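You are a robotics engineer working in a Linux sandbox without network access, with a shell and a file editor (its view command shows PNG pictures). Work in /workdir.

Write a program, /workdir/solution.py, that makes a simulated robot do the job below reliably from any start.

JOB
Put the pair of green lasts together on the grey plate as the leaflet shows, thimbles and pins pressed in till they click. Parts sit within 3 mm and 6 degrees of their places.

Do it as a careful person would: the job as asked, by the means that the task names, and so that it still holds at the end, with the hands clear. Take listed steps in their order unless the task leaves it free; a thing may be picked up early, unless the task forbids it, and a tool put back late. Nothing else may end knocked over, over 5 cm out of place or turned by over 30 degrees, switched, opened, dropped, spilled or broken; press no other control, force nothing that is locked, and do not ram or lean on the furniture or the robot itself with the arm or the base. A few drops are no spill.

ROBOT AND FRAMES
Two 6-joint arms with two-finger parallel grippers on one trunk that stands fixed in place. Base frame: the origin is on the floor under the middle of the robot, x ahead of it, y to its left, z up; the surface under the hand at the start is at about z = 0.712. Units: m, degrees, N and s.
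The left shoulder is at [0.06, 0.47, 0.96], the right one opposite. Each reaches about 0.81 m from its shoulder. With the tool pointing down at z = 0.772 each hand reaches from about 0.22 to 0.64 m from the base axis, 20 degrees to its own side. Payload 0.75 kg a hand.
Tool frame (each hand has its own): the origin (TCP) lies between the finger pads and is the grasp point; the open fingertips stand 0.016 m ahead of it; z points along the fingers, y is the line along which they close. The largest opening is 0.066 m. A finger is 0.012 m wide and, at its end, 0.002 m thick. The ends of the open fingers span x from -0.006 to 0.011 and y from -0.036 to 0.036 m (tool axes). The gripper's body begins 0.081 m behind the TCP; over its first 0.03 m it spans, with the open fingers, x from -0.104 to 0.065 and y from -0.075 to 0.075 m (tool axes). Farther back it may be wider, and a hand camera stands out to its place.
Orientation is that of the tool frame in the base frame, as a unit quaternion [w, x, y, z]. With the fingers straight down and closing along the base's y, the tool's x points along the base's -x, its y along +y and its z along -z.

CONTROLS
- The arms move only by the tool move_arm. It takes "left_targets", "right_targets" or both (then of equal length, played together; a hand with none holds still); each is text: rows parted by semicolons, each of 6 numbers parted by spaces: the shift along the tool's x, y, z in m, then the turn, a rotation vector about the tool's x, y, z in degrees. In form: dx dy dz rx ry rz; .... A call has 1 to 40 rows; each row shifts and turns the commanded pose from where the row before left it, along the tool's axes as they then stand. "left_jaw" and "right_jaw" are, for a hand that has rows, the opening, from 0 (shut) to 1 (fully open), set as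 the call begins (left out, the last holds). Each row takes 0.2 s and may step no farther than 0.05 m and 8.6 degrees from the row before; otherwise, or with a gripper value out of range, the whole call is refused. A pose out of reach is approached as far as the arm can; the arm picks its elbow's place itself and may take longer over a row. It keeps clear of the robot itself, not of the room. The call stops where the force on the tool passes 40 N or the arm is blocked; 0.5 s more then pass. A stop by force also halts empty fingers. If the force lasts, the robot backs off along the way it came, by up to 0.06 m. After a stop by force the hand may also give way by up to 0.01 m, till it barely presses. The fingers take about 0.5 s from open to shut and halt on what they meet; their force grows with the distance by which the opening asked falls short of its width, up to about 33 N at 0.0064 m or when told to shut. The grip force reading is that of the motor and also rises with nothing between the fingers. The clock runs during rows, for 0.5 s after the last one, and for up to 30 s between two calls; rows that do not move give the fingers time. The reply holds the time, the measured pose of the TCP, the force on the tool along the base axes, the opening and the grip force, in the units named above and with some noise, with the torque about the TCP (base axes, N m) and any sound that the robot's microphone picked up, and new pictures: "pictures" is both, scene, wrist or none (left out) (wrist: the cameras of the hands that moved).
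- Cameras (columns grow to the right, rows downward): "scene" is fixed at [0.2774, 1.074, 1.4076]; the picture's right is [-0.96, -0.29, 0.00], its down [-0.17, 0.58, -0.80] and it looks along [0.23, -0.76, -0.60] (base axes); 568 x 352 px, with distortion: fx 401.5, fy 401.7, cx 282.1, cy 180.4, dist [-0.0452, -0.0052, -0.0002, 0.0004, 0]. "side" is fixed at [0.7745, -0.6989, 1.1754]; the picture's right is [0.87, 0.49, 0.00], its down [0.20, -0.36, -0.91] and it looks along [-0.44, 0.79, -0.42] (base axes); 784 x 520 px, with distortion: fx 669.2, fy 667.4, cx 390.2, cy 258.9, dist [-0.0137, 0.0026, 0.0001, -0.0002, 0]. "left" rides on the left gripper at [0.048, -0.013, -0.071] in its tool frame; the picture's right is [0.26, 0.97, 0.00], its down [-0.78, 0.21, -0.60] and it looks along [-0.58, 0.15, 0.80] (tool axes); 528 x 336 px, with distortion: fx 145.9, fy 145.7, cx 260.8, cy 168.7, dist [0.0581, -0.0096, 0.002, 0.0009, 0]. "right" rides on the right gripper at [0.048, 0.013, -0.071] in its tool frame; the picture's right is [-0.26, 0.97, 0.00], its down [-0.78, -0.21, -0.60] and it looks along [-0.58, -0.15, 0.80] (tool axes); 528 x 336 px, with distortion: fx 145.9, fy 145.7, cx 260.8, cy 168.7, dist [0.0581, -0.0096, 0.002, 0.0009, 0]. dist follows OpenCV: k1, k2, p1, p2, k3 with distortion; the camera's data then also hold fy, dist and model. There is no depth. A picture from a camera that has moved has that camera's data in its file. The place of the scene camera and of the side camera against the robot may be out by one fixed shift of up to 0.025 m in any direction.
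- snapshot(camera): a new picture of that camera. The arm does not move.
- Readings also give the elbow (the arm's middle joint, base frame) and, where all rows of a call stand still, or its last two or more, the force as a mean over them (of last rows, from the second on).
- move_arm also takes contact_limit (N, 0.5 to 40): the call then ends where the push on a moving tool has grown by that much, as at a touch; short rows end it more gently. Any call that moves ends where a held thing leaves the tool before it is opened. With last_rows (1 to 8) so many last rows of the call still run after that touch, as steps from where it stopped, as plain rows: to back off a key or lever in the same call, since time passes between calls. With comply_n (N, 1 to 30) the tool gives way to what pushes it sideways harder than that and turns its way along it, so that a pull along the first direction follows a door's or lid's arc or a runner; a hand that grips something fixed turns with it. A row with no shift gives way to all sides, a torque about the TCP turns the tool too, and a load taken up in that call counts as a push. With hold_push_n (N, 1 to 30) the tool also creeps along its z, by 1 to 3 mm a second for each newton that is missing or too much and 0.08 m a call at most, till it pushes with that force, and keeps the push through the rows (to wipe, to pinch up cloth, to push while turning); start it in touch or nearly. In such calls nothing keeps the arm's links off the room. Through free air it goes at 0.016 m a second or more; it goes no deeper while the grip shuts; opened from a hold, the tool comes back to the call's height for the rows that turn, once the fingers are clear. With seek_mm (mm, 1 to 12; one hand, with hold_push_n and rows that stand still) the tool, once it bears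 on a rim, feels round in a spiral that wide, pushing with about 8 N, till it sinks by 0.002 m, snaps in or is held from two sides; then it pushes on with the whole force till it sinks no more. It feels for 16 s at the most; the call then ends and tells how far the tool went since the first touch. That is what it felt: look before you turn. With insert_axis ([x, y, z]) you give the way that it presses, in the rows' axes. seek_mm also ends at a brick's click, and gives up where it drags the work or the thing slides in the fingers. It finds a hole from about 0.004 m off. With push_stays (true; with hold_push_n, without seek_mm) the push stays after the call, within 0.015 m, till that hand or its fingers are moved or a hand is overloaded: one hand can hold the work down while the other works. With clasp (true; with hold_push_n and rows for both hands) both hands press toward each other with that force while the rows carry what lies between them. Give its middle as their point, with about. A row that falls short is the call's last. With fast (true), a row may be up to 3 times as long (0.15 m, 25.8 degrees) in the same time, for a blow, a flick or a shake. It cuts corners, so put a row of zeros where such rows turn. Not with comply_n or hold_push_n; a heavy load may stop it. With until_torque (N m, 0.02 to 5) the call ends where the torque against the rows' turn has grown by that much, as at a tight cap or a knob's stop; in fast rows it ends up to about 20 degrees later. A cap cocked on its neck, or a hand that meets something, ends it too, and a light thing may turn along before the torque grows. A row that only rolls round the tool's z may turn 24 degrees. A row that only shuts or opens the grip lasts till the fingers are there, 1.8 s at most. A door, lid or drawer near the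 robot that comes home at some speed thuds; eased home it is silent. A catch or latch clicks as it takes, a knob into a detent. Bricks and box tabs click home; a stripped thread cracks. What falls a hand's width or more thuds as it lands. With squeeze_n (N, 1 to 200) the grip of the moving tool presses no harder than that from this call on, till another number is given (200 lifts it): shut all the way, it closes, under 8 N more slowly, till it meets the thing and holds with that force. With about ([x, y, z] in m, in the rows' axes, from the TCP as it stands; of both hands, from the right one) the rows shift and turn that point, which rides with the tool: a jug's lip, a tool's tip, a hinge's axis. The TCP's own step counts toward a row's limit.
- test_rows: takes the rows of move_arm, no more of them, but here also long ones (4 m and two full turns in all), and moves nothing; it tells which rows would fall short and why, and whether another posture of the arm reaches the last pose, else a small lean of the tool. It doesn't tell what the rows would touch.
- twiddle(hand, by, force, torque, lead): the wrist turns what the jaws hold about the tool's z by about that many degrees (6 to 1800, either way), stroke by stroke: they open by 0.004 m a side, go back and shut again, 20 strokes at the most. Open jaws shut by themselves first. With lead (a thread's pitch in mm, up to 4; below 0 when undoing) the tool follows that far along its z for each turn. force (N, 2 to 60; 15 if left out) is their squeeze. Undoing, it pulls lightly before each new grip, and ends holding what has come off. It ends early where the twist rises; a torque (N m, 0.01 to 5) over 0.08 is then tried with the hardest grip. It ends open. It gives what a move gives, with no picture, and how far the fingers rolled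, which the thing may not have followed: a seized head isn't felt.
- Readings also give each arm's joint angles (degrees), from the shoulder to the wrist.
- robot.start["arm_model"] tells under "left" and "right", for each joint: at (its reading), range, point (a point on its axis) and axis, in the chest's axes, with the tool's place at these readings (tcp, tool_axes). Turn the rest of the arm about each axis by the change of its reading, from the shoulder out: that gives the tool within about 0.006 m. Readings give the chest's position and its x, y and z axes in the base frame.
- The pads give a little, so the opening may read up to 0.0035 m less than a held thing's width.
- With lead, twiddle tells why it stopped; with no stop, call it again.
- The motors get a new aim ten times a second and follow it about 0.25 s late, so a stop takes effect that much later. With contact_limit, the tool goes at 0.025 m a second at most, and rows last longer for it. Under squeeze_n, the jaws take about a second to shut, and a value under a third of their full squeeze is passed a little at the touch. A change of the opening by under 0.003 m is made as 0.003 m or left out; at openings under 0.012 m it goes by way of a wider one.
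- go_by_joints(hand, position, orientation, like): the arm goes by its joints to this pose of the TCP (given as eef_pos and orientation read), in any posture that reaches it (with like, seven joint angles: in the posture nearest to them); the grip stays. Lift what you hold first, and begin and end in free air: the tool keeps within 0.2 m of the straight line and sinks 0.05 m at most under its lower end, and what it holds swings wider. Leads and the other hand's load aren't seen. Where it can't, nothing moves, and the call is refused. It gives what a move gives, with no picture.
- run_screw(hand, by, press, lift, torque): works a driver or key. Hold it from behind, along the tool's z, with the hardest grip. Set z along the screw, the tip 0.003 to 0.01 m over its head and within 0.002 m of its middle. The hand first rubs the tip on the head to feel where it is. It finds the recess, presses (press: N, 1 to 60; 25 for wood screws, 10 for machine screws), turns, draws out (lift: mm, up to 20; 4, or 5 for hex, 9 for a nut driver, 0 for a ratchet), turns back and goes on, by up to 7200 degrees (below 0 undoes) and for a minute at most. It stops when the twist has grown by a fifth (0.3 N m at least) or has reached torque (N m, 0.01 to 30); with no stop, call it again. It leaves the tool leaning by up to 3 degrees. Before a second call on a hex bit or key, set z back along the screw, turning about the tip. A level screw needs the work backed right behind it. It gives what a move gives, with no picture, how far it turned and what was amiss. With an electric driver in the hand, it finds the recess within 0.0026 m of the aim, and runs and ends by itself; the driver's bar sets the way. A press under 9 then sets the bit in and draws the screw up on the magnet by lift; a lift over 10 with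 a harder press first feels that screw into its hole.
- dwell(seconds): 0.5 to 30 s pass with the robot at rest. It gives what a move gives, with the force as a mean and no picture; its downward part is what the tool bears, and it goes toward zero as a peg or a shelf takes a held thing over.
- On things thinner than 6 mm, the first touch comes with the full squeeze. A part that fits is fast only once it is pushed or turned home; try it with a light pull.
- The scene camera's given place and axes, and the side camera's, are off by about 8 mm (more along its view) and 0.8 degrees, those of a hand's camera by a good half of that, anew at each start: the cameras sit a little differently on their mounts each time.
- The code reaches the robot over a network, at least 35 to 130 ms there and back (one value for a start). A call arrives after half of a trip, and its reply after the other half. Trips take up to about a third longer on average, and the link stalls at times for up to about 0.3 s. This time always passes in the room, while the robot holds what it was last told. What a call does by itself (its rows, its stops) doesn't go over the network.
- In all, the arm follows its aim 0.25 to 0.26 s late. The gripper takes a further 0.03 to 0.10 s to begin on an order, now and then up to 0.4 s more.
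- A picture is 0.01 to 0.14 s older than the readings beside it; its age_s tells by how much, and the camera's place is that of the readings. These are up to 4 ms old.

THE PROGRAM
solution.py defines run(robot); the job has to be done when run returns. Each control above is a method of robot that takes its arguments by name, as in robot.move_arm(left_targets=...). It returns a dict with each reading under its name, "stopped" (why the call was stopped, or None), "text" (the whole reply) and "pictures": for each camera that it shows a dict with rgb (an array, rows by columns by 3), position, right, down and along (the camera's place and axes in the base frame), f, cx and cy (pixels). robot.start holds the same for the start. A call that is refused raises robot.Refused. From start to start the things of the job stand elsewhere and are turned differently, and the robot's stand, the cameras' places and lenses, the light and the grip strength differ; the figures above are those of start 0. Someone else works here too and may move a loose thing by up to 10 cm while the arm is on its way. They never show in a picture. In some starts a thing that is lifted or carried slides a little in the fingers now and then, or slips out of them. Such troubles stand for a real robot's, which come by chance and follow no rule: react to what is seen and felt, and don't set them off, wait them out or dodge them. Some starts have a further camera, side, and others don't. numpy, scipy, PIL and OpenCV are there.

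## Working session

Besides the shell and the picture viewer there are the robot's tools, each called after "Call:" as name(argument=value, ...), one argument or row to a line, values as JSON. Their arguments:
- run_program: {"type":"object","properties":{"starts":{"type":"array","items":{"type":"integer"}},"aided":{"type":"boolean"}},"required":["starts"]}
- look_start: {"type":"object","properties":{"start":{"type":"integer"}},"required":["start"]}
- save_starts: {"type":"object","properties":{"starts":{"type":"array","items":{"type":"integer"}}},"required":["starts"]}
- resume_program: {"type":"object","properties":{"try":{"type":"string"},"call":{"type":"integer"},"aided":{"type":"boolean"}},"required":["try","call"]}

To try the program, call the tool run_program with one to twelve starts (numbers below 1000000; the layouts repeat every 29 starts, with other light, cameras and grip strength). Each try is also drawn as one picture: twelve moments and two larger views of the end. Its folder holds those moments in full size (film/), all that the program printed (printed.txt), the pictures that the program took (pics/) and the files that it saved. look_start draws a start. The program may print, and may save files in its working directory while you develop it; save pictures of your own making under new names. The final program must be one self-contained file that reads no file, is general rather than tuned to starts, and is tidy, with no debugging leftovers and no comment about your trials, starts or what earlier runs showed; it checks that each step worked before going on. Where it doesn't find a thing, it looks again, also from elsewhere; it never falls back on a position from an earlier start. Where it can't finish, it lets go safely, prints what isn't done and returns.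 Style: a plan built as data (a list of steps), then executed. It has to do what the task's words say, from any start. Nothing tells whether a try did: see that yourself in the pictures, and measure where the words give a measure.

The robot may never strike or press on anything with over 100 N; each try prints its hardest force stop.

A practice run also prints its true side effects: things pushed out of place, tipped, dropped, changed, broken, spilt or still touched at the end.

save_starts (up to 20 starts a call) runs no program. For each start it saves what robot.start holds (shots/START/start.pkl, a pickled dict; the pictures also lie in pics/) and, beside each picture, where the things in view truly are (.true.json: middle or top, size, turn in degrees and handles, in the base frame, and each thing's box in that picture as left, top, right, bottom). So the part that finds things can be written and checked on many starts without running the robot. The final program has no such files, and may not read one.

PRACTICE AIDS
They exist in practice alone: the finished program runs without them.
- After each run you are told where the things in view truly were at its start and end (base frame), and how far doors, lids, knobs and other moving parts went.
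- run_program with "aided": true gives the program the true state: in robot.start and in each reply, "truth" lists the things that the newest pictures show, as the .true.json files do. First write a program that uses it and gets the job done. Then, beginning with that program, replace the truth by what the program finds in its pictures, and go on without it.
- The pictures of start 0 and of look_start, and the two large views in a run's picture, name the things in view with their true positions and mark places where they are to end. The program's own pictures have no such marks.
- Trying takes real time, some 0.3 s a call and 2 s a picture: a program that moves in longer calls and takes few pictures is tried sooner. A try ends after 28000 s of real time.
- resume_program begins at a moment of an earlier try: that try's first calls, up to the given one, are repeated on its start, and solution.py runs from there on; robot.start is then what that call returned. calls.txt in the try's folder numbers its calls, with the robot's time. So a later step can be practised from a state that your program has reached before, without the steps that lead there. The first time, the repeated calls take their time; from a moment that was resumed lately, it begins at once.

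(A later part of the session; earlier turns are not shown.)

```bash
cd /workdir; wc -l src/*.py dev/*.py; cat src/00_head.py src/10_geom.py src/20_models.py
```

```text
    10 src/00_head.py
   167 src/10_geom.py
    84 src/20_models.py
   258 src/30_vision.py
    60 src/35_belief.py
    97 src/40_arm.py
   234 src/45_hand.py
   151 src/50_things.py
   203 src/60_bench.py
   213 src/65_survey.py
   189 src/70_plan.py
   337 src/80_work.py
    35 src/90_run.py
   105 dev/base.py
     5 dev/build.py
    41 dev/cams.py
    47 dev/data.py
    22 dev/e1.py
    32 dev/e2.py
    26 dev/e3.py
    35 dev/e4.py
    26 dev/e5.py
     2 dev/ed.py
   193 dev/fit0.py
   101 dev/lib.py
    18 dev/lint.py
    10 dev/m1.py
    25 dev/m2.py
     7 dev/mk.py
     8 dev/mks.py
    15 dev/mont.py
    47 dev/note.py
    14 dev/rec.py
     6 dev/s1.py
    43 dev/scan.py
     8 dev/show.py
     2 dev/state.py
     1 dev/todo.py
    36 dev/x1.py
  2913 total
"""Assembles a pair of two-part shoe lasts on their pairing plate.

The hand cameras find every part by its outline. One filter keeps the poses of all parts and the
calibration of both arms, so that each part is brought to its seat as seen in the same picture.
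The job itself is the list PLAN at the end.
"""
import contextlib
import copy
import itertools

import cv2
import numpy as np
from scipy.spatial import KDTree

MM = 1e-3
DEG = np.pi / 180
TABLE = 0.712
UP = np.array([0.0, 0.0, 1.0])
SIGN = {"left": 1, "right": -1}


# ---------------------------------------------------------------- poses

def turn(vector):
    """Rotation matrix of a rotation vector in radians."""
    return cv2.Rodrigues(np.array(vector, float))[0]


def about(axis, degrees):
    """Rotation matrix about the axis 'x', 'y' or 'z'."""
    return turn(np.eye(3)["xyz".index(axis)] * degrees * DEG)


def turn_vector(rotation):
    """Rotation vector of a rotation matrix, in radians."""
    skew = (rotation - rotation.T)[[2, 0, 1], [1, 2, 0]] / 2
    sine, cosine = np.linalg.norm(skew), (np.trace(rotation) - 1) / 2
    if cosine < -0.99:
        return cv2.Rodrigues(np.array(rotation))[0].ravel()
    return skew * (np.arctan2(sine, cosine) / sine if sine > 1e-12 else 1.0)


def pose(place=(0, 0, 0), rotation=np.eye(3)):
    out = np.eye(4)
    out[:3, :3], out[:3, 3] = rotation, place
    return out


def flat(x, y, yaw=0.0, z=TABLE):
    return pose((x, y, z), about("z", yaw))


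def inverse(frame):
    return pose(-frame[:3, 3] @ frame[:3, :3], frame[:3, :3].T)


def carry(frame, points):
    return np.asarray(points) @ frame[:3, :3].T + frame[:3, 3]


def shifted(frame, shift):
    return pose(frame[:3, 3] + shift, frame[:3, :3])


def nudged(frame, step):
    """The frame shifted by step[:3] and turned about its own origin by step[3:]."""
    return pose(frame[:3, 3] + step[:3], turn(step[3:]) @ frame[:3, :3])


def step_to(start, end):
    """The step that nudges one frame into another."""
    return np.r_[end[:3, 3] - start[:3, 3], turn_vector(end[:3, :3] @ start[:3, :3].T)]


def lever(arm):
    """Maps a small step about one point to the same motion about a point `arm` away."""
    out = np.eye(6)
    out[:3, 3:] = np.cross(np.eye(3), arm).T
    return out


def spread(mm, degrees, rotation=np.eye(3)):
    """Covariance of a step, from its deviations along and about the axes of `rotation`."""
    root = np.kron(np.eye(2), rotation) * np.r_[np.ones(3) * mm * MM, np.ones(3) * degrees * DEG]
    return root @ root.T


def unit(vectors):
    return vectors / (np.linalg.norm(vectors, axis=-1, keepdims=True) + 1e-15)


def heading(vector):
    return np.arctan2(vector[1], vector[0]) / DEG


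def angle(a, b):
    return np.arccos(np.clip(unit(a) @ unit(b), -1, 1)) / DEG


# ---------------------------------------------------------------- meshes

# How the colour changes across an edge, from outside to inside; "any" has no fixed sense.
CUES = {"any": (0, 0, 0), "dark": (-.33, -.34, -.33), "green": (-.7, 1, -.3), "brass": (.8, .1, -.9),
        "red": (1, -.7, -.3), "bare": (.7, -1, .3)}
CUE_COLOURS = np.array(list(CUES.values()), np.float32)


class Mesh:
    """Corner points, quadrilateral faces, and edges as (point, point, face, face, cue)."""

    def __init__(self, points, faces, edges, solid):
        self.points, self.faces, self.edges, self.solid = points, faces, edges, solid
        corners = points[faces]
        self.normals = unit(np.cross(corners[:, 2] - corners[:, 0], corners[:, 3] - corners[:, 1]))
        self.middles = corners.mean(1)
        self.triangles = np.r_[faces[solid][:, :3], faces[solid][:, [0, 2, 3]]]

    def __add__(self, other):
        p, f = len(self.points), len(self.faces)
        return Mesh(np.r_[self.points, other.points], np.r_[self.faces, other.faces + p],
                    np.r_[self.edges, other.edges + [p, p, f, f, 0]], np.r_[self.solid, other.solid])

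    def moved(self, frame):
        return Mesh(carry(frame, self.points), self.faces, self.edges, self.solid)

    def plain(self):
        """The same shape without edges to look for."""
        return Mesh(self.points, self.faces, self.edges[:0], self.solid)

    def mirrored(self):
        return Mesh(self.points * [1, -1, 1], self.faces[:, ::-1], self.edges, self.solid)


def loft(rings, cue):
    """A closed solid through anticlockwise rings of points in mm, from the bottom up."""
    rings = np.array(rings, float) * MM
    ends = np.repeat(rings[[0, -1]].mean(1, keepdims=True), rings.shape[1], 1)
    rings = np.r_[ends[:1], rings, ends[1:]]
    point = np.arange(rings.size // 3).reshape(rings.shape[:2])
    face, beside = point[:-1], np.roll(point, -1, 1)
    faces = np.stack([point[:-1], beside[:-1], beside[1:], point[1:]], -1).reshape(-1, 4)
    upright = np.stack([point[:-1], point[1:], face, np.roll(face, 1, 1)], -1)[1:-1]
    level = np.stack([point[1:-1], beside[1:-1], face[1:], face[:-1]], -1)
    edges = np.r_[upright.reshape(-1, 4), level.reshape(-1, 4)]
    edges = np.c_[edges, np.full(len(edges), list(CUES).index(cue))]
    return Mesh(rings.reshape(-1, 3), faces, edges, np.ones(len(faces), bool))


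def rim(ring, cue):
    """The border of a flat patch that is seen from above only, such as the mouth of a hole."""
    n = len(ring)
    k = np.arange(n)
    faces = np.array([np.arange(4) * n // 4, [0] * 4])
    edges = np.c_[k, (k + 1) % n, 0 * k, 0 * k + 1, 0 * k + list(CUES).index(cue)]
    return Mesh(np.array(ring) * MM, faces, edges, np.zeros(2, bool))


def circle(radius, z, at=(0, 0), n=16):
    a = np.arange(n) * 2 * np.pi / n
    radius = radius * (1 + 3.3 / n ** 2)
    return np.c_[at[0] + radius * np.cos(a), at[1] + radius * np.sin(a), np.full(n, z)]


def oblong(x0, x1, y0, y1, z):
    return np.array([[x0, y0, z], [x1, y0, z], [x1, y1, z], [x0, y1, z]], float)


def lathe(profile, cue, at=(0, 0), n=16):
    return loft([circle(radius, z, at, n) for radius, z in profile], cue)


def joined(meshes):
    return sum(meshes[1:], meshes[0])


def box(half_x, half_y, height, cue):
    return loft([oblong(-half_x, half_x, -half_y, half_y, z) for z in (0, height)], cue)


# ---------------------------------------------------------------- shapes of the parts, in mm

# Level sections of the left last: height, back, front, four sine and three cosine terms of its side.
LAST_SECTIONS = [
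    (0, -56.5, 66.4, 25.4, 1.3, 3.4, -3.8, -0.4, -3.2, -3.0),
    (7, -71.5, 72.4, 27.2, 2.9, 3.1, -3.2, 0.3, -3.5, -3.4),
    (14, -73.2, 71.1, 27.5, 3.3, 3.0, -2.3, 0.0, -3.9, -3.3),
    (21, -72.7, 63.6, 26.8, 2.7, 3.1, -2.1, 0.5, -2.9, -2.7),
    (27, -71.3, 49.6, 26.4, 1.4, 3.1, -1.0, 1.0, -1.4, -1.7),
    (32.5, -70.0, 37.1, 26.0, 0.4, 2.9, -0.1, 1.1, -0.3, -0.8),
    (39, -67.3, 24.9, 23.8, -0.1, 2.3, 0.2, 1.0, -0.1, -0.1),
    (47, -64.0, 14.8, 19.5, -0.2, 2.0, 0.1, 1.0, -0.1, -0.1),
    (55, -61.2, 8.8, 16.7, -0.2, 1.9, 0.0, 1.0, 0.0, -0.2),
    (63.2, -57.1, 3.1, 13.4, 0.1, 1.2, 0.1, 1.1, -0.1, 0.0)]
CUT, STEP, CROWN = -22.74, 32.5, 63.2
BORE, PIN_HOLE, DOWEL = (-41.0, 1.3), (-10.05, 1.3), (8.26, -4.84)
PLATE_TOP, POCKET_FLOOR, RACK_HOLES = 12.26, 9.6, (-66.6, -22.2, 22.2, 66.6)
PEGS = [(-69.87, 25.03), (-69.87, 61.42), (72.7, 18.5), (70.04, 56.1)]
# Sections of a finger: depth along the tool, its extent in x, and its extent in y beyond the jaw.
FINGER_SECTIONS = np.array([(-68, -31, 31, 8.0, 54), (-57, -29, 30, 7.3, 50), (-50, -24.6, 22.9, 6.61, 27),
                            (-12, -10.94, 14.71, 2.84, 14.26), (16.45, -0.77, 8.92, 0.15, 2.12)])


def last_section(z, back, front, *terms):
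    """A ring of 40 points, of which the first 23 lie ahead of the cut."""
    cut = np.arccos((2 * CUT - back - front) / (front - back))
    a = np.r_[np.linspace(-cut, cut, 22, endpoint=False), np.linspace(cut, 2 * np.pi - cut, 18, endpoint=False)]
    side = np.c_[np.sin(np.outer(a, [1, 2, 3, 4])), np.cos(np.outer(a, [0, 1, 2]))] @ terms
    return np.c_[(back + front) / 2 + (front - back) / 2 * np.cos(a), side, np.full(40, z)]


def body_mesh():
    rings = np.array([last_section(*section) for section in LAST_SECTIONS])
    heel = rings[5:].copy()
    heel[0] += (heel[1] - heel[0]) * 0.01
    heel[:, :23] = np.linspace(heel[:, 0], heel[:, 22], 23, axis=1)
    return (loft(np.r_[rings[:6], heel], "green") + rim(circle(6.05, CROWN, BORE), "dark") + rim(circle(3.3, STEP, PIN_HOLE), "dark")
            + lathe([(2.6, STEP), (2.6, STEP + 5.5), (1.6, STEP + 6.5)], "bare", DOWEL, 10))


def block_mesh():
    rings = [last_section(*section)[:23] for section in LAST_SECTIONS[5:]]
    return (loft(rings, "green") + rim(circle(3.55, CROWN, PIN_HOLE), "dark")).moved(pose((0, 0, -STEP * MM)))


def heel_mesh():
    a = np.linspace(90, 270, 19) * DEG
    c = np.cos(a)
    edge = np.c_[15.87 + 32.01 * c, np.sin(a) * (20.07 - 2.73 * c + 4.4 * c ** 2 - 1.84 * c ** 4)]
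    studs = [lathe([(2.32, 2.2), (2.32, 11.7), (1.4, 13.1)], "any", (-0.15, y), 10) for y in (-10.23, 10.23)]
    return joined([loft([np.c_[edge, np.full(19, z)] for z in (0, 2.2)], "any")] + studs)


def thimble_mesh():
    return lathe([(3.8, -16), (5.65, -13.5), (5.65, 13), (7.8, 13), (7.8, 16)], "any") + rim(circle(3.45, 16), "dark")


def pin_mesh():
    return lathe([(1.3, -44), (2.5, -42), (2.5, 0), (6.15, 0), (6.15, 13), (4.5, 15)], "brass", n=12)


def tie_mesh():
    pegs = [lathe([(1.5, -22), (2.7, -20), (2.7, 0)], "any", (x, 0), 10) for x in (-43.3, 43.3)]
    return joined([box(53.5, 7.75, 14, "red")] + pegs)


def rack_mesh():
    return joined([box(85.5, 14.6, 21.7, "brass")] + [rim(circle(6.55, 21.7, (x, 0)), "dark") for x in (-66.6, 66.6)])


def plate_mesh(border):
    """The plate; its border serves to find it, but is too like its shadow to measure by."""
    pegs = joined([lathe([(3.89, PLATE_TOP), (3.89, 25.94), (2.09, 30)], "brass", at, 10) for at in PEGS])
    slab = box(88, 90, PLATE_TOP, "dark") if border else box(88, 90, POCKET_FLOOR, "dark").plain()
    return slab + pegs + pegs.mirrored()


def finger_rings(opening, levels):
    """Sections of the finger on the tool's +y side at the given depths."""
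    x0, x1, y0, y1 = (np.interp(levels, FINGER_SECTIONS[:, 0], column) for column in FINGER_SECTIONS.T[1:])
    half = opening / MM / 2
    return np.array([oblong(*section) for section in zip(x0, x1, y0 + half, y1 + half, levels)])
```

```bash
cd /workdir; cat src/40_arm.py src/45_hand.py
```

```text
# ---------------------------------------------------------------- arm geometry

JOINT_LOW = np.array([-175, -104, 2, -175, -105, -175])
JOINT_HIGH = np.array([175, 70, 178, 175, 126, 175])
LINKS = np.array([[0, 0, 0], [0.0595, 0, 0.3], [0, 0, 0.2], [0, 0, 0.1], [0, 0, 0], [0, 0, 0.1998]])
LINK_MASSES = np.array([0, 0.8, 0.32, 0.42, 0.1, 0.85])
LINK_CENTRES = np.array([[0, 0, 0], [0.02, 0, 0.23], [0, 0, 0.1], [0, 0, 0.05], [0, 0, 0.045], [-0.012, 0, 0.1]])
FINGERTIP = np.array([4.1, 0, 16.45]) * MM


def shoulder(side):
    return np.array([0.06, 0.47 * SIGN[side], 0.96])


def chain(side, joints):
    """Tool pose, its Jacobian per degree, and the joints' gravity torques."""
    rotation, place = np.eye(3), shoulder(side)
    axes, pivots, centres = np.zeros((3, 6, 3))
    for k, axis in enumerate("zyyzyz"):
        rotation = rotation @ about(axis, joints[k])
        axes[k], pivots[k], centres[k] = rotation[:, "xyz".index(axis)], place, place + rotation @ LINK_CENTRES[k]
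        place = place + rotation @ LINKS[k]
    masses = np.cumsum(LINK_MASSES[::-1])[::-1, None]
    moments = np.cumsum((LINK_MASSES[:, None] * centres)[::-1], 0)[::-1] - masses * pivots
    torques = 9.81 * (axes[:, 1] * moments[:, 0] - axes[:, 0] * moments[:, 1])
    return pose(place, rotation), np.c_[np.cross(axes, place - pivots), axes].T * DEG, torques


def joints_for(side, tool, margin=2.0):
    """The elbow-up joint angles for a tool pose, or None if it is out of reach."""
    wrist = tool[:3, 3] - tool[:3, 2] * LINKS[5, 2] - shoulder(side)
    upper, fore, kink = np.linalg.norm(LINKS[1]), 0.3, np.arctan2(LINKS[1, 0], LINKS[1, 2])
    cosine = (wrist @ wrist - upper ** 2 - fore ** 2) / (2 * upper * fore)
    if abs(cosine) > np.cos((12 + margin) * DEG):
        return None
    bend = np.arccos(cosine)
    lift = np.arctan2(np.hypot(*wrist[:2]), wrist[2]) - np.arctan2(fore * np.sin(bend), upper + fore * cosine) - kink
    hand = (about("z", heading(wrist)) @ about("y", (lift + bend + kink) / DEG)).T @ tool[:3, :3]
    joints = np.array([heading(wrist), lift / DEG, (bend + kink) / DEG, heading(hand[:, 2]),
                       np.arccos(np.clip(hand[2, 2], -1, 1)) / DEG, heading(hand[2] * [-1, 1, 1])])
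    if (joints < JOINT_LOW + margin).any() or (joints > JOINT_HIGH - margin).any() or joints[4] < 16 + margin:
        return None
    return joints


MISS_WEIGHTS = np.r_[1, 1, 0.6, [0.03] * 3]
SAFE_LOW, SAFE_HIGH = np.array([-173, -102, 24, -173, 15, -173]), JOINT_HIGH - 1


def levers(side, angles, point):
    """How each joint moves a point given in the tool's frame, weighted as a miss is."""
    tool, jacobian, _ = chain(side, angles)
    return lever(tool[:3, :3] @ point) @ jacobian * MISS_WEIGHTS[:, None]


def resolve(side, angles, miss, point, still=()):
    """The change of the joints that best makes up a miss, without the `still` ones and within their limits."""
    effect, damping = levers(side, angles, point), np.full(6, 0.15 * MM)
    damping[list(still)] = 1
    for _ in range(3):
        change = np.linalg.solve(effect.T @ effect + np.diag(damping ** 2), effect.T @ (miss * MISS_WEIGHTS))
        damping[np.where(change > 0, angles + change > SAFE_HIGH, angles + change < SAFE_LOW)] = 1
    return change


def line(side, angles, tool, stride):
    """Joint angles along a straight line to a pose; at the end of a joint's range the tool's turn gives way."""
    start, end = (frame @ pose(FINGERTIP) for frame in (chain(side, angles)[0], tool))
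    whole, path = step_to(start, end), []
    for share in np.linspace(0, 1, int(np.linalg.norm(whole * [1, 1, 1, 0.1, 0.1, 0.1]) / stride) + 2)[1:]:
        for _ in range(4):
            miss = step_to(chain(side, angles)[0] @ pose(FINGERTIP), nudged(start, whole * share))
            change = resolve(side, angles, miss, FINGERTIP)
            angles = angles + change / max(np.abs(change).max() / 4, 1)
        path.append(angles)
    return path


def read_joints(reply, side):
    """Joint angles in one sense for both arms, sharpened by the finer reading of the tool's pose."""
    joints = np.delete(reply[side + "_joint angles"], 2) * np.where([1, 0, 0, 1, 0, 1], -SIGN[side], 1)
    tool, jacobian, _ = chain(side, joints)
    weights = 1 / np.r_[[0.1 * MM] * 3, [0.04 * DEG] * 3]
    misfit = step_to(tool, read_tool(reply, side)) * weights
    return joints + np.linalg.lstsq(np.r_[jacobian * weights[:, None], np.eye(6) / 0.03], np.r_[misfit, np.zeros(6)], rcond=None)[0]


def read_tool(reply, side):
    w, *vector = reply[side + "_orientation"]
    return pose(reply[side + "_eef_pos"], turn(unit(np.array(vector)) * 2 * np.arctan2(np.linalg.norm(vector), w)))


def read_camera(picture):
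    left, _, right = np.linalg.svd(np.array([picture["right"], picture["down"], picture["along"]]).T)
    return pose(picture["position"], left @ right)


# ---------------------------------------------------------------- the hand's shape

WIDEST = 0.066
HAND_BOXES = [((-22, 36), (-75, 75), (-110, -81)), ((-111, -60), (-22, 22), (-135, -95)),
              ((44, 66), (-25, 25), (-90, -70)), ((-50, 50), (-45, 45), (-170, -125))]
WRIST = unit(NORMAL_DRAWS[:250, :3]) * 0.06 - LINKS[5]
HAND_BODY = np.concatenate([np.stack(np.meshgrid(*[np.linspace(a, b, (b - a) // 13 + 2) for a, b in spans]), -1).reshape(-1, 3) * MM
                            for spans in HAND_BOXES] + [WRIST])


def hand_points(opening):
    """Points all over the hand, in the tool's frame."""
    rings = finger_rings(opening, [16.45, 13, 9, 4, -2, -10, -19, -29, -40, -50, -57, -68])
    finger = np.linspace(rings, np.roll(rings, 1, 1), 3, endpoint=False).reshape(-1, 3) * MM
    return np.r_[finger, finger * [1, -1, 1], HAND_BODY]


def fingers_mesh(opening):
    """Both fingers, with only those edges that are straight on the real ones."""
    finger = loft(finger_rings(opening, [-48, -12, 16.45]), "dark")
    x, _, z = finger.points[finger.edges[:, :2]].mean(1).T / MM
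    finger.edges = finger.edges[(z > -47) & ((z > -11) | (x < 0))]
    return finger + finger.mirrored()


def mask_fingers(view, tool, opening):
    rings = finger_rings(opening, np.linspace(-68, 16.45, 26)) * MM
    covered = np.zeros_like(view.free)
    for sign in (1, -1):
        pixels = view.pixels(carry(tool, rings * [1, sign, 1])).round().astype(np.int32)
        for near, far in zip(pixels, pixels[1:]):
            cv2.fillConvexPoly(covered, cv2.convexHull(np.r_[near, far]), 1)
    covered[int(0.8 * len(covered)):] = 1
    view.free[cv2.dilate(covered, np.ones((5, 5))) > 0] = 0
    view.slopes.clear()


# ---------------------------------------------------------------- moving an arm

OFFSET_DOUBT = np.diag([1.5, 1.5, 1.5, 2.0, 2.0, 2.0]) ** 2
SLACK_DOUBT = np.diag([0.1, 0.12, 0.15, 0.2, 0.2, 0.2]) ** 2
# How far a joint's aim runs ahead of the joint, going up and going down: degrees, and degrees per N m of load.
LAG = np.array([[0.14, 0.25, 0.15, 0.08, 0.17, 0.1], [-0.19, -0.65, -0.7, -0.03, -0.25, -0.17]])
LAG_PER_LOAD = np.array([[0, -0.065, 0, 0, -0.3, 0], [0, -0.245, 0, 0, -0.3, 0]])
STIFFNESS, LIGHT_TOUCH = 950.0, 3.5


class Setback(Exception):
    """Something did not go as planned."""


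def require(condition, complaint):
    if not condition:
        raise Setback(complaint)


class Arm:
    """One arm, with its calibration; all poses are those of the true tool, not of its readings."""

    def __init__(self, robot, side, belief):
        self.robot, self.side, self.held, self.grasp, self.parked = robot, side, None, None, False
        self.joints = self.aim = read_joints(robot.start, side)
        self.offsets = Estimate(belief, np.zeros(6), OFFSET_DOUBT)
        self.slack = Estimate(belief, np.zeros(6), SLACK_DOUBT)
        mount = inverse(read_tool(robot.start, side)) @ read_camera(robot.start["pictures"][side])
        self.mount = Estimate(belief, mount, spread(4, 0.4))
        self.extra_lag, self.push, self.snaps, self.tints = np.zeros((2, 6)), 0.0, 0, []
        self.home = pose((0.27, 0.36 * SIGN[side], 1.0), about("y", 180))
        self.read(robot.start)

    @property
    def angles(self):
        return self.joints + self.offsets.value + self.slack.value

    @property
    def tool(self):
        return chain(self.side, self.angles)[0]

    @property
    def camera(self):
        return self.tool @ self.mount.value

    def bulk(self, opening=None):
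        """Points of the hand and of what it holds, in the tool's frame."""
        points = hand_points(self.opening if opening is None else opening)
        return np.r_[points, carry(self.held.pose.value, self.held.kind.mesh.points)] if self.held else points

    def effects(self, point):
        """How errors in the joints move a point that rides with the tool."""
        tool, jacobian, _ = chain(self.side, self.angles)
        return [(estimate, lever(point - tool[:3, 3]) @ jacobian) for estimate in (self.offsets, self.slack)]

    def read(self, reply):
        joints = read_joints(reply, self.side)
        keep = np.exp(-np.abs(joints - self.joints).sum() / 150)
        self.slack.value = self.slack.value * keep
        self.slack.loosen(SLACK_DOUBT * (1 - keep ** 2), keep)
        self.joints, self.opening, self.reply = joints, reply[self.side + "_opening"], reply
        self.snaps += any(word in str(reply.get("heard")) for word in ("snap", "click"))

    def command(self, control, **arguments):
        try:
            self.read(getattr(self.robot, control)(**arguments))
        except self.robot.Refused as refusal:
            raise Setback(f"the {self.side} arm has refused a move: {refusal}") from None
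        if self.reply["stopped"]:
            self.aim, self.push = self.joints, 0.0
            raise Setback(f"the {self.side} arm was stopped: {self.reply['stopped']}")

    def picture(self):
        self.send([], still=1, pictures="wrist")
        picture = self.reply["pictures"][self.side]
        pixels = picture["rgb"][:120:3, ::3].reshape(-1, 3).astype(float)
        pixels = pixels[(pixels.max(1) < 250) & (np.ptp(pixels, axis=1) < 0.3 * pixels.max(1))]
        if len(pixels) > 100 and len(self.tints) < 12:
            self.tints.append(np.median(pixels[pixels.sum(1) >= np.median(pixels.sum(1))], 0))
        tint = np.mean(self.tints or [np.ones(3)], 0)
        return View(picture, self.camera, tint.mean() / tint)

    def lags(self, joints):
        return LAG + LAG_PER_LOAD * chain(self.side, joints)[2] + self.extra_lag

    def send(self, aims, opening=None, still=0, **options):
        """Commands the arm through a list of joint aims."""
        poses, last = [chain(self.side, self.aim)[0]], self.aim
        for aim in aims:
            change = step_to(poses[-1], chain(self.side, aim)[0])
            count = max(np.linalg.norm(change[:3]) / 0.035, np.linalg.norm(change[3:]) / DEG / 7, np.abs(aim - last).max() / 7)
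            poses += [chain(self.side, between)[0] for between in np.linspace(last, aim, int(count) + 2)[1:]]
            last = aim
        steps = [inverse(a) @ b for a, b in zip(poses, poses[1:])] + [np.eye(4)] * still
        rows = [" ".join(f"{v:.7f}" for v in np.r_[step[:3, 3], turn_vector(step[:3, :3]) / DEG]) for step in steps]
        if opening is not None:
            options[self.side + "_jaw"] = float(np.clip(opening / WIDEST, 0, 1))
        for first in range(0, len(rows), 40):
            self.command("move_arm", **{self.side + "_targets": "; ".join(rows[first:first + 40])}, **options)
        self.aim = last
        require("leant on" not in self.reply["text"] or not aims, f"the {self.side} arm has touched something")

    def follow(self, path, opening=None, push=0.0):
        """Moves through true joint angles, each joint's aim leading it by what its friction takes, and by a push."""
        aims, start = [], self.joints
        here, lead, way, self.push = start, self.aim - start - self.push, np.zeros(6), push
        for angles in path:
            goal = angles - self.angles + start
            way = np.where(np.abs(goal - here) > 0.05, np.sign(goal - here), 0)
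            rising, falling = self.lags(goal)
            usual = np.where(way > 0, rising, falling)
            usual = np.where((lead - usual) * way > 0, (lead + usual) / 2, usual) if len(path) == 1 else usual
            wanted = np.where(way == 0, lead, usual)
            if np.abs(wanted - lead).max() > 0.6:
                aims.append(here + wanted + push)
            aims.append(goal + wanted + push)
            here, lead = goal, wanted
        self.send(aims, opening, still=int(np.abs(here - start).max() > 3))
        return way

    def step(self, miss, point):
        """Makes a small move through free air, and learns the joints' friction from it.

        Shoulder and elbow are spared where turning them back would spoil more than it mends.
        """
        start, effect = self.joints, levers(self.side, self.angles, point)
        rising, falling = self.lags(start) - (self.aim - start - self.push)

        def harm(change):
            risk = 0.22 * np.where(change > 0, rising, falling) * (np.abs(change) > 0.05) * np.linalg.norm(effect, axis=0)
            return np.linalg.norm(np.r_[effect @ change - miss * MISS_WEIGHTS, risk])

        change = min((resolve(self.side, self.angles, miss, point, still) for still in ((), (1,), (2,), (1, 2))), key=harm)
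        way = self.follow([self.angles + change])
        surplus = self.aim - self.joints - self.lags(self.joints)
        self.extra_lag += 0.15 * np.clip(surplus, -0.6, 0.6) * [way > 0, way < 0] * (np.abs(self.joints - start) > 0.03)

    def miss(self, tool, point=np.zeros(3)):
        """The step that a point of the tool still has to make to a pose."""
        return step_to(self.tool @ pose(point), tool @ pose(point))

    def settle(self, tool, point, across, along, tries):
        for _ in range(tries):
            miss = self.miss(tool, point)
            if np.hypot(*miss[:2]) < across and abs(miss[2]) < along and np.linalg.norm(miss[3:]) < 1.5 * DEG:
                break
            self.step(miss, point)

    def glide(self, tool, point, force, guided=0.0, stride=2.4 * MM):
        """Goes up or down to a pose in short steps, and returns how far from it it was held up.

        It stops at a light touch, but over the last `guided` of the way it pushes with up to `force`. A snap ends it.
        """
        way, snaps, push, idle = np.sign(self.miss(tool, point)[2]), self.snaps, 0.0, 0.0
        for _ in range(70):
            miss = self.miss(tool, point)
            left, length = miss[2] * way, np.clip(miss[2] * way, 1.2 * MM, stride)
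            if left < 0.6 * MM or self.snaps > snaps:
                break
            upright = resolve(self.side, self.angles, np.r_[UP * way * length, 0, 0, 0], point)
            sideways = resolve(self.side, self.angles, miss * [1, 1, 0, 1, 1, 1] * (0.6 if left < guided else 1), point)
            # The shoulder must not turn back, or its friction would take up the push.
            share = 0.6 / max(-sideways[1] / upright[1], 0.6)
            lifts = chain(self.side, self.angles)[1][2]
            self.follow([self.angles + upright + share * sideways], push=way * push * lifts / (lifts @ lifts))
            lost = length - (left - self.miss(tool, point)[2] * way)
            load, felt = (push - idle + lost) * STIFFNESS, -way * self.reply[self.side + "_ft_force"][2] - 2
            if lost > 0.7 * length and max(min(load, felt), load - 7) > (force if left < guided else LIGHT_TOUCH):
                break
            push = max(push + np.clip(lost - 0.3 * length, -5 * MM, 2 * MM), 0)
            idle = push if lost < 0.5 * length and left > guided else idle
        if np.any(self.push):
            self.follow([self.angles])
        return max(self.miss(tool, point)[2] * way, 0)

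    def go_straight(self, tool):
        self.follow(line(self.side, self.angles, tool, 0.008))

    def approach(self, tool, point):
        """Lines up above a pose and goes down to it."""
        self.settle(shifted(tool, -UP * self.miss(tool, point)[2]), point, 1.5 * MM, 3 * MM, 3)
        self.go_straight(tool)

    def rise(self, height):
        self.go_straight(shifted(self.tool, UP * height))

    def grip(self, opening, squeeze=200):
        self.send([], opening, still=3, squeeze_n=squeeze)

    def go_home(self):
        """Goes to the resting pose by the joints, which also makes the aim exactly known."""
        aim = joints_for(self.side, self.home)
        like = np.insert(aim * np.where([1, 0, 0, 1, 0, 1], -SIGN[self.side], 1), 2, 0)
        self.command("go_by_joints", hand=self.side, position=self.home[:3, 3].tolist(), orientation=[0, 0, 1, 0], like=like.tolist())
        self.aim, self.parked = aim, True
```

```bash
cd /workdir; cat src/50_things.py src/60_bench.py
```

```text
# ---------------------------------------------------------------- the things of the job

DOWN = about("y", 180)


def at(x=0.0, y=0.0, z=0.0, yaw=0.0):
    """A level pose given in mm."""
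    return flat(x * MM, y * MM, yaw, z * MM)


def lying(height, tilt):
    return pose((0, 0, height * MM), about("y", tilt))


def centred(frame):
    """A pose as it stands over the bench, brought to the origin."""
    return shifted(frame, -np.r_[frame[:2, 3], TABLE])


class Kind:
    """A shape, with the pose in which it lies on the bench, or `stands` in its rack.

    It looks the same in so many `turns` about its z, and nearly so in so many `flips` about the vertical.
    """

    def __init__(self, mesh, lies=at(), stands=None, turns=1, flips=2, grey=False):
        self.mesh, self.lies, self.stands, self.flips, self.grey = mesh, lies, stands, flips, grey
        self.middle = (mesh.points.min(0) + mesh.points.max(0)) / 2
        self.radius = np.linalg.norm(mesh.points - self.middle, axis=1).max()
        self.spins = [at(yaw=360 * k / turns) for k in range(turns)]

    def aligned(self, frame, like):
        """A pose turned about its z toward another, as far as that makes no difference."""
        yaw, pitch = heading((inverse(frame) @ like)[:3, 0]), 360 / len(self.spins)
        return frame @ at(yaw=yaw if len(self.spins) > 2 else round(yaw / pitch) * pitch)

    def lookalikes(self, frame):
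        """The poses of a resting thing that are easily taken for the given one."""
        middle = pose(carry(frame, self.middle))
        return [middle @ at(yaw=360 * k / self.flips) @ inverse(middle) @ frame for k in range(self.flips)]


PLATE = Kind(plate_mesh(border=False))
HEEL = Kind(heel_mesh(), flips=4, grey=True)
BODY = {"left": Kind(body_mesh()), "right": Kind(body_mesh().mirrored())}
BLOCK = {"left": Kind(block_mesh()), "right": Kind(block_mesh().mirrored())}
GREEN = (*BODY.values(), *BLOCK.values())
THIMBLE = Kind(thimble_mesh(), lying(6.7, 85.3), turns=36, grey=True)
PIN = Kind(pin_mesh(), lying(6.1, 85), at(z=47.5), turns=24, flips=1)
TIE = Kind(tie_mesh(), None, at(z=26), turns=2, flips=1)
RACK = Kind(rack_mesh(), turns=2, flips=1)
REST = Kind(box(55, 13, 22, "brass").plain(), turns=2, flips=1)


class Thing:
    """A thing on the bench or in a hand; while held, its pose counts in the tool's frame."""

    def __init__(self, belief, name, kind):
        self.name, self.kind = name, kind
        self.pose = Estimate(belief, np.eye(4), spread(1, 1))
        self.known = self.checked = self.measured = self.seated = self.fallen = False
        self.holder = self.origin = None

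    @property
    def frame(self):
        return self.holder.tool @ self.pose.value if self.holder else self.pose.value

    @property
    def middle(self):
        return carry(self.frame, self.kind.middle)

    @property
    def points(self):
        return carry(self.frame, self.kind.mesh.points)

    @property
    def stands(self):
        """Whether it is upright with its pegs in holes."""
        return self.kind.stands is not None and self.frame[2, 2] > 0.9

    def put(self, frame, doubt):
        self.pose.reset(frame, doubt)
        self.known, self.holder = True, None

    def attach(self, arm):
        back = np.kron(np.eye(2), arm.tool[:3, :3].T)
        terms = [(self.pose, back)] + [(estimate, -back @ effect) for estimate, effect in arm.effects(self.frame[:3, 3])]
        self.pose.recast(inverse(arm.tool) @ self.frame, terms)
        self.holder, arm.held, self.seated, self.fallen = arm, self, False, False

    def detach(self):
        arm = self.holder
        self.pose.recast(self.frame, [(self.pose, np.kron(np.eye(2), arm.tool[:3, :3]))] + arm.effects(self.frame[:3, 3]))
        self.holder = arm.held = None


def loose_doubt(mm, degrees):
    """The doubt of a thing that may have slid and turned on what it stands on."""
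    return spread([mm, mm, 0.1], [0.1, 0.1, degrees])


# ---------------------------------------------------------------- free space

STAND_FRONT, STAND_TOP = 0.18, 0.836
CLUTTER_HEIGHT = 0.07


class Terrain:
    """The heights of everything on the bench, widened by various margins.

    Beyond the things that were seen, clutter is feared; it counts in the two widest maps only.
    """

    LOW, CELL, SHAPE = np.array([0.0, -0.9]), 2 * MM, (450, 900)

    def __init__(self, things, cleared):
        heights = np.full(self.SHAPE, TABLE, np.float32)
        heights[:int(STAND_FRONT / self.CELL) + 1] = STAND_TOP
        for thing in things:
            faces = thing.points[thing.kind.mesh.faces[thing.kind.mesh.solid]]
            tops, layer = faces[..., 2].max(1), np.zeros_like(heights)
            for k in np.argsort(tops):
                cv2.fillConvexPoly(layer, self.cells(faces[k])[:, ::-1].copy(), float(tops[k]))
            heights = np.maximum(heights, layer)
        clutter = TABLE + np.clip(1.5 * (self.outside(np.r_[cleared, cleared * [0, 1, 1]]) - 0.025), 0, CLUTTER_HEIGHT)
        feared = np.maximum(heights, clutter)
        self.near, self.close, self.wide, self.far = (cv2.dilate(layer, cv2.getStructuringElement(cv2.MORPH_ELLIPSE, (n, n)))
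                                                      for layer, n in ((heights, 3), (heights, 5), (feared, 11), (feared, 25)))

    def outside(self, points):
        """How far each cell lies outside the hull of some points."""
        cells = np.ones(self.SHAPE, np.uint8)
        if len(points):
            cv2.fillConvexPoly(cells, cv2.convexHull(self.cells(points)[:, ::-1].copy()), 0)
        return np.minimum(cv2.distanceTransform(cells, cv2.DIST_L2, 3), 500) * self.CELL

    def cells(self, points):
        return np.clip(((points[..., :2] - self.LOW) / self.CELL).round(), 0, np.array(self.SHAPE) - 1).astype(np.int32)

    def height(self, points):
        return self.near[tuple(self.cells(points).T)]

    def gaps(self, points, heights):
        """How far each point is above one of the height maps."""
        return points[:, 2] - heights[tuple(self.cells(points).T)]

    def climb(self, points):
        """How far a set of points has to rise to travel safely."""
        return max(0.022 - self.gaps(points, self.far).min(), TABLE + CLUTTER_HEIGHT + 0.015 - points[:, 2].min(), 0)


# ---------------------------------------------------------------- travelling and looking

def attitude(toward, lean, yaw):
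    """A tool that points down, turned by `yaw`, with its fingers tipped by `lean` toward a heading."""
    return about("z", toward) @ about("y", -lean) @ about("z", yaw - toward) @ DOWN


def route(arm, tool, bulk, terrain):
    """Joint angles straight up, across above everything, and straight down to a pose."""
    end = joints_for(arm.side, tool, 0)
    require(end is not None, f"the {arm.side} arm cannot reach a pose")

    def column(angles):
        foot = chain(arm.side, angles)[0]
        rise = terrain.climb(carry(foot, bulk))
        return [angles] + (line(arm.side, angles, shifted(foot, UP * rise), 0.02) if rise else [])

    up, down = column(arm.angles), column(end)[::-1]
    span = np.abs(down[0] - up[-1])
    across = np.linspace(up[-1], down[0], int(span[:3].max() / 3 + span.max() / 12) + 3)
    lifts = np.zeros(len(across))
    for k, angles in enumerate(across[1:-1], 1):
        while lifts[k] < 25 and terrain.climb(carry(chain(arm.side, angles - [0, lifts[k], 0, 0, 0, 0])[0], bulk)) > 2 * MM:
            lifts[k] += 0.5
    across[1:-1, 1] -= np.maximum.reduce([lifts[:-2], lifts[1:-1], lifts[2:]])
    return up[1:], list(across[1:]), down[1:]


def vantage(arm, target, distance, rotation, terrain):
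    """The pose in which a hand's camera sees a point beside the fingers, or None if the arm cannot take it."""
    eye = target - distance * rotation @ about("y", -4)[:, 2]
    tool = pose(eye - rotation @ arm.mount.value[:3, 3], rotation)
    if joints_for(arm.side, tool, 6) is not None and terrain.gaps(carry(tool, arm.bulk()), terrain.wide).min() > 0.015:
        return tool
    return None


class Bench:
    """Both arms and all the things."""

    def __init__(self, robot):
        self.belief = Belief()
        self.arms = {side: Arm(robot, side, self.belief) for side in SIGN}
        kinds = {"plate": PLATE, "rack": RACK, "tie": TIE, "rest": REST}
        for side in SIGN:
            kinds.update({f"{side} body": BODY[side], f"{side} block": BLOCK[side], f"{side} heel plate": HEEL,
                          f"{side} thimble": THIMBLE, f"{side} pin": PIN})
        self.things = {name: Thing(self.belief, name, kind) for name, kind in kinds.items()}
        self.plate, self.cleared, self.duds = self.things["plate"], np.zeros((0, 3)), []
        self.worker = self.arms["left"]

    def standing(self):
        return [thing for thing in self.things.values() if thing.known and not thing.holder]

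    def nearest(self, point):
        return self.arms["left" if point[1] > 0 else "right"]

    def other(self, arm):
        return self.arms["right" if arm.side == "left" else "left"]

    def clear(self, thing):
        """Notes that the bench is free of clutter as far as a thing that was surely seen."""
        self.cleared, thing.checked = np.r_[self.cleared, thing.points[::5]], True

    def terrain(self, without=None):
        return Terrain([thing for thing in self.standing() if thing is not without], self.cleared)

    def drive(self, arm, tool, opening=None, descend=True):
        up, across, down = route(arm, tool, np.r_[arm.bulk(), arm.bulk(opening)], self.terrain())
        arm.parked = False
        if opening is not None and len(up) > 1:
            arm.follow(up)
            up = []
        arm.follow(up + across + down * descend, opening)

    def park(self, arm):
        if not arm.parked:
            self.drive(arm, arm.home)
            arm.go_home()

    def travel(self, arm, tool, opening=None, descend=True):
        """Takes one arm to a pose, or to the travelling height above it, with the other arm out of its way."""
        self.park(self.other(arm))
        self.worker = arm
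        self.drive(arm, tool, opening, descend)

    def assist(self, arm, target):
        """Brings the other hand's camera, if it can come, to see a point under this hand from the side."""
        helper, terrain, options = self.other(arm), self.terrain(), []
        if not helper.parked:
            return
        hand = KDTree(np.concatenate([carry(arm.tool, hand_points(arm.opening)) + UP * h for h in (-0.025, 0, 0.025)]))
        for distance, lean, aside, yaw in itertools.product((0.14, 0.17, 0.2, 0.23), (35, 45, 55, 65), range(-75, 76, 15),
                                                            (0, 60, -60, 120, -120, 180)):
            toward = heading(target - shoulder(helper.side)) + aside
            rotation = attitude(toward, lean, toward + yaw)
            merit = (0.6 + abs(rotation[:, 2] @ arm.tool[:3, 1])) * np.sin(lean * DEG) / (distance + 0.05) - abs(yaw) / 600
            options.append((merit, distance, rotation))
        for _, distance, rotation in sorted(options, key=lambda option: -option[0]):
            tool = vantage(helper, target, distance, rotation, terrain)
            if tool is None:
                continue
            ray = np.linspace(target, carry(tool, helper.mount.value[:3, 3]), 16)[4:]
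            if hand.query(ray)[0].min() < 0.015 or terrain.gaps(ray, terrain.near).min() < 5 * MM:
                continue
            path = sum(route(helper, tool, helper.bulk(WIDEST), terrain), [])[::-1]
            if all(hand.query(carry(chain(helper.side, angles)[0], helper.bulk(WIDEST)))[0].min() > 0.035 for angles in path):
                return self.drive(helper, tool, WIDEST)

    def viewpoint(self, arm, target, distance, yaw=None, lean=0, aside=0):
        """A pose, as near as can be to the one asked, from which a hand's camera sees a point."""
        toward, terrain = heading(target - shoulder(arm.side)), self.terrain()
        yaw = toward if yaw is None else yaw
        for further, more, spin in itertools.product((0, 0.025, 0.05, 0.08), (0, 8, 16, 24, 32, 40, 50, -10, -20),
                                                     (0, 30, -30, 60, -60, 180)):
            tool = vantage(arm, target, distance + further, attitude(toward + aside * (more < 20), lean + more, yaw + spin), terrain)
            if tool is not None:
                return tool
        return None

    def aim_at(self, arm, target, distance, yaw=0, lean=0, aside=0):
        """Turns a camera on a point, and tells whether it could; the turn of the tool counts from the arm's direction."""
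        tool = self.viewpoint(arm, target, distance, heading(target - shoulder(arm.side)) + yaw, lean, aside)
        if tool is not None:
            self.travel(arm, tool, WIDEST)
        return tool is not None

    def photograph(self, arm):
        view, other = arm.picture(), self.other(arm)
        if arm.opening > 0.06 and np.trace(arm.mount.doubt[:3, :3]) > (0.4 * MM) ** 2:
            self.sight_fingers(view, arm)
        mask_fingers(view, arm.tool, arm.opening)
        if not other.parked:
            fingers = fingers_mesh(other.opening)
            view.screens = [carry(other.tool, fingers.points)[fingers.triangles]]
        return view

    def look(self, arm, target=None, leeway=None):
        """Takes a picture and learns from every known thing in it; returns the view and the fit of the target."""
        view = self.photograph(arm)
        things = [thing for thing in self.things.values() if thing.known and thing.checked and thing.kind is not REST]
        for thing in things:
            if thing is not self.plate and not thing.holder:
                thing.pose.loosen(loose_doubt(0.25, 0.25 * MM / thing.kind.radius / DEG))
        order = sorted(things, key=lambda thing: (thing.holder not in (None, arm), thing is not target, -thing.kind.radius))
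        fits = {thing: self.sight(view, arm, thing, leeway=leeway if thing is target else None) for thing in order}
        return view, fits.get(target)

    def sight_fingers(self, view, arm):
        """Learns where the camera sits on the hand from where it sees the fingers."""
        tool = arm.tool
        rates = self.belief.rates([(arm.mount, -lever(tool[:3, 3] - view.camera[:3, 3]) @ np.kron(np.eye(2), tool[:3, :3]))])
        doubt = rates @ self.belief.doubt @ rates.T + spread(0.3, 0.3)
        fit = Fit(view, fingers_mesh(arm.opening), tool, doubt, blurs=(14, 12, 10, 8, 6, 5, 4, 3, 2, 1.4, 1, 0.7))
        if fit.quality > 0.6:
            self.belief.learn(rates, doubt, step_to(tool, fit.frame), fit.doubt)
            view.camera = arm.camera

    def around(self, view, thing):
        """A copy of a view that knows which other things may be seen before or behind a thing."""
        view = copy.copy(view)
        for other in self.things.values():
            if other.known and other is not thing:
                rays = np.array([thing.middle, other.middle]) - view.camera[:3, 3]
                reach = np.arcsin(np.minimum([thing.kind.radius, other.kind.radius] / np.linalg.norm(rays, axis=1), 1))
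                if angle(*rays) < reach.sum() / DEG:
                    triangles = [other.points[other.kind.mesh.triangles]]
                    view.screens, view.greenery = view.screens + triangles, view.greenery + triangles * (other.kind in GREEN)
        return view

    def sight(self, view, arm, thing, hints=(), leeway=None):
        """Fits one thing to a fresh view, and learns from it if the fit is sound.

        The further doubt `leeway` is granted only if the thing then fits clearly better. Otherwise a thing
        in the camera's own hand looks as it did before, and teaches nothing.
        """
        frame, ray = thing.frame, thing.middle - view.camera[:3, 3]
        place, distance = frame[:3, 3], np.linalg.norm(ray)
        if distance > 0.26 + thing.kind.radius * 1.5 or not view.shows(thing.points[::3]).any():
            return None
        terms = [(arm.mount, -lever(place - view.camera[:3, 3]) @ np.kron(np.eye(2), arm.tool[:3, :3]))]
        terms += [(estimate, -effect) for estimate, effect in arm.effects(place)]
        if thing.holder:
            terms += [(thing.pose, np.kron(np.eye(2), thing.holder.tool[:3, :3]))] + thing.holder.effects(place)
        else:
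            terms += [(thing.pose, np.eye(6))]
        rates = self.belief.rates(terms)
        blur = 0.002 * distance / thing.kind.radius
        doubt = rates @ self.belief.doubt @ rates.T + spread(1.2 * distance, blur / DEG)
        doubt[:3, :3] += np.outer(ray, ray) * blur ** 2
        fit = best_fit(self.around(view, thing), thing.kind.mesh, frame, doubt, hints)
        if leeway is not None:
            axes = rates[:, thing.pose.slot]
            moved = best_fit(self.around(view, thing), thing.kind.mesh, frame, doubt + axes @ leeway @ axes.T)
            if moved.sound and min(moved.worth - fit.worth, moved.quality - fit.quality) > 0.07:
                thing.pose.loosen(leeway)
                return self.sight(view, arm, thing, [moved.frame])
        if fit.sound and (leeway is None or thing.holder is not arm):
            self.belief.learn(rates, doubt, step_to(frame, fit.frame), fit.doubt)
            view.camera = arm.camera
        return fit
```

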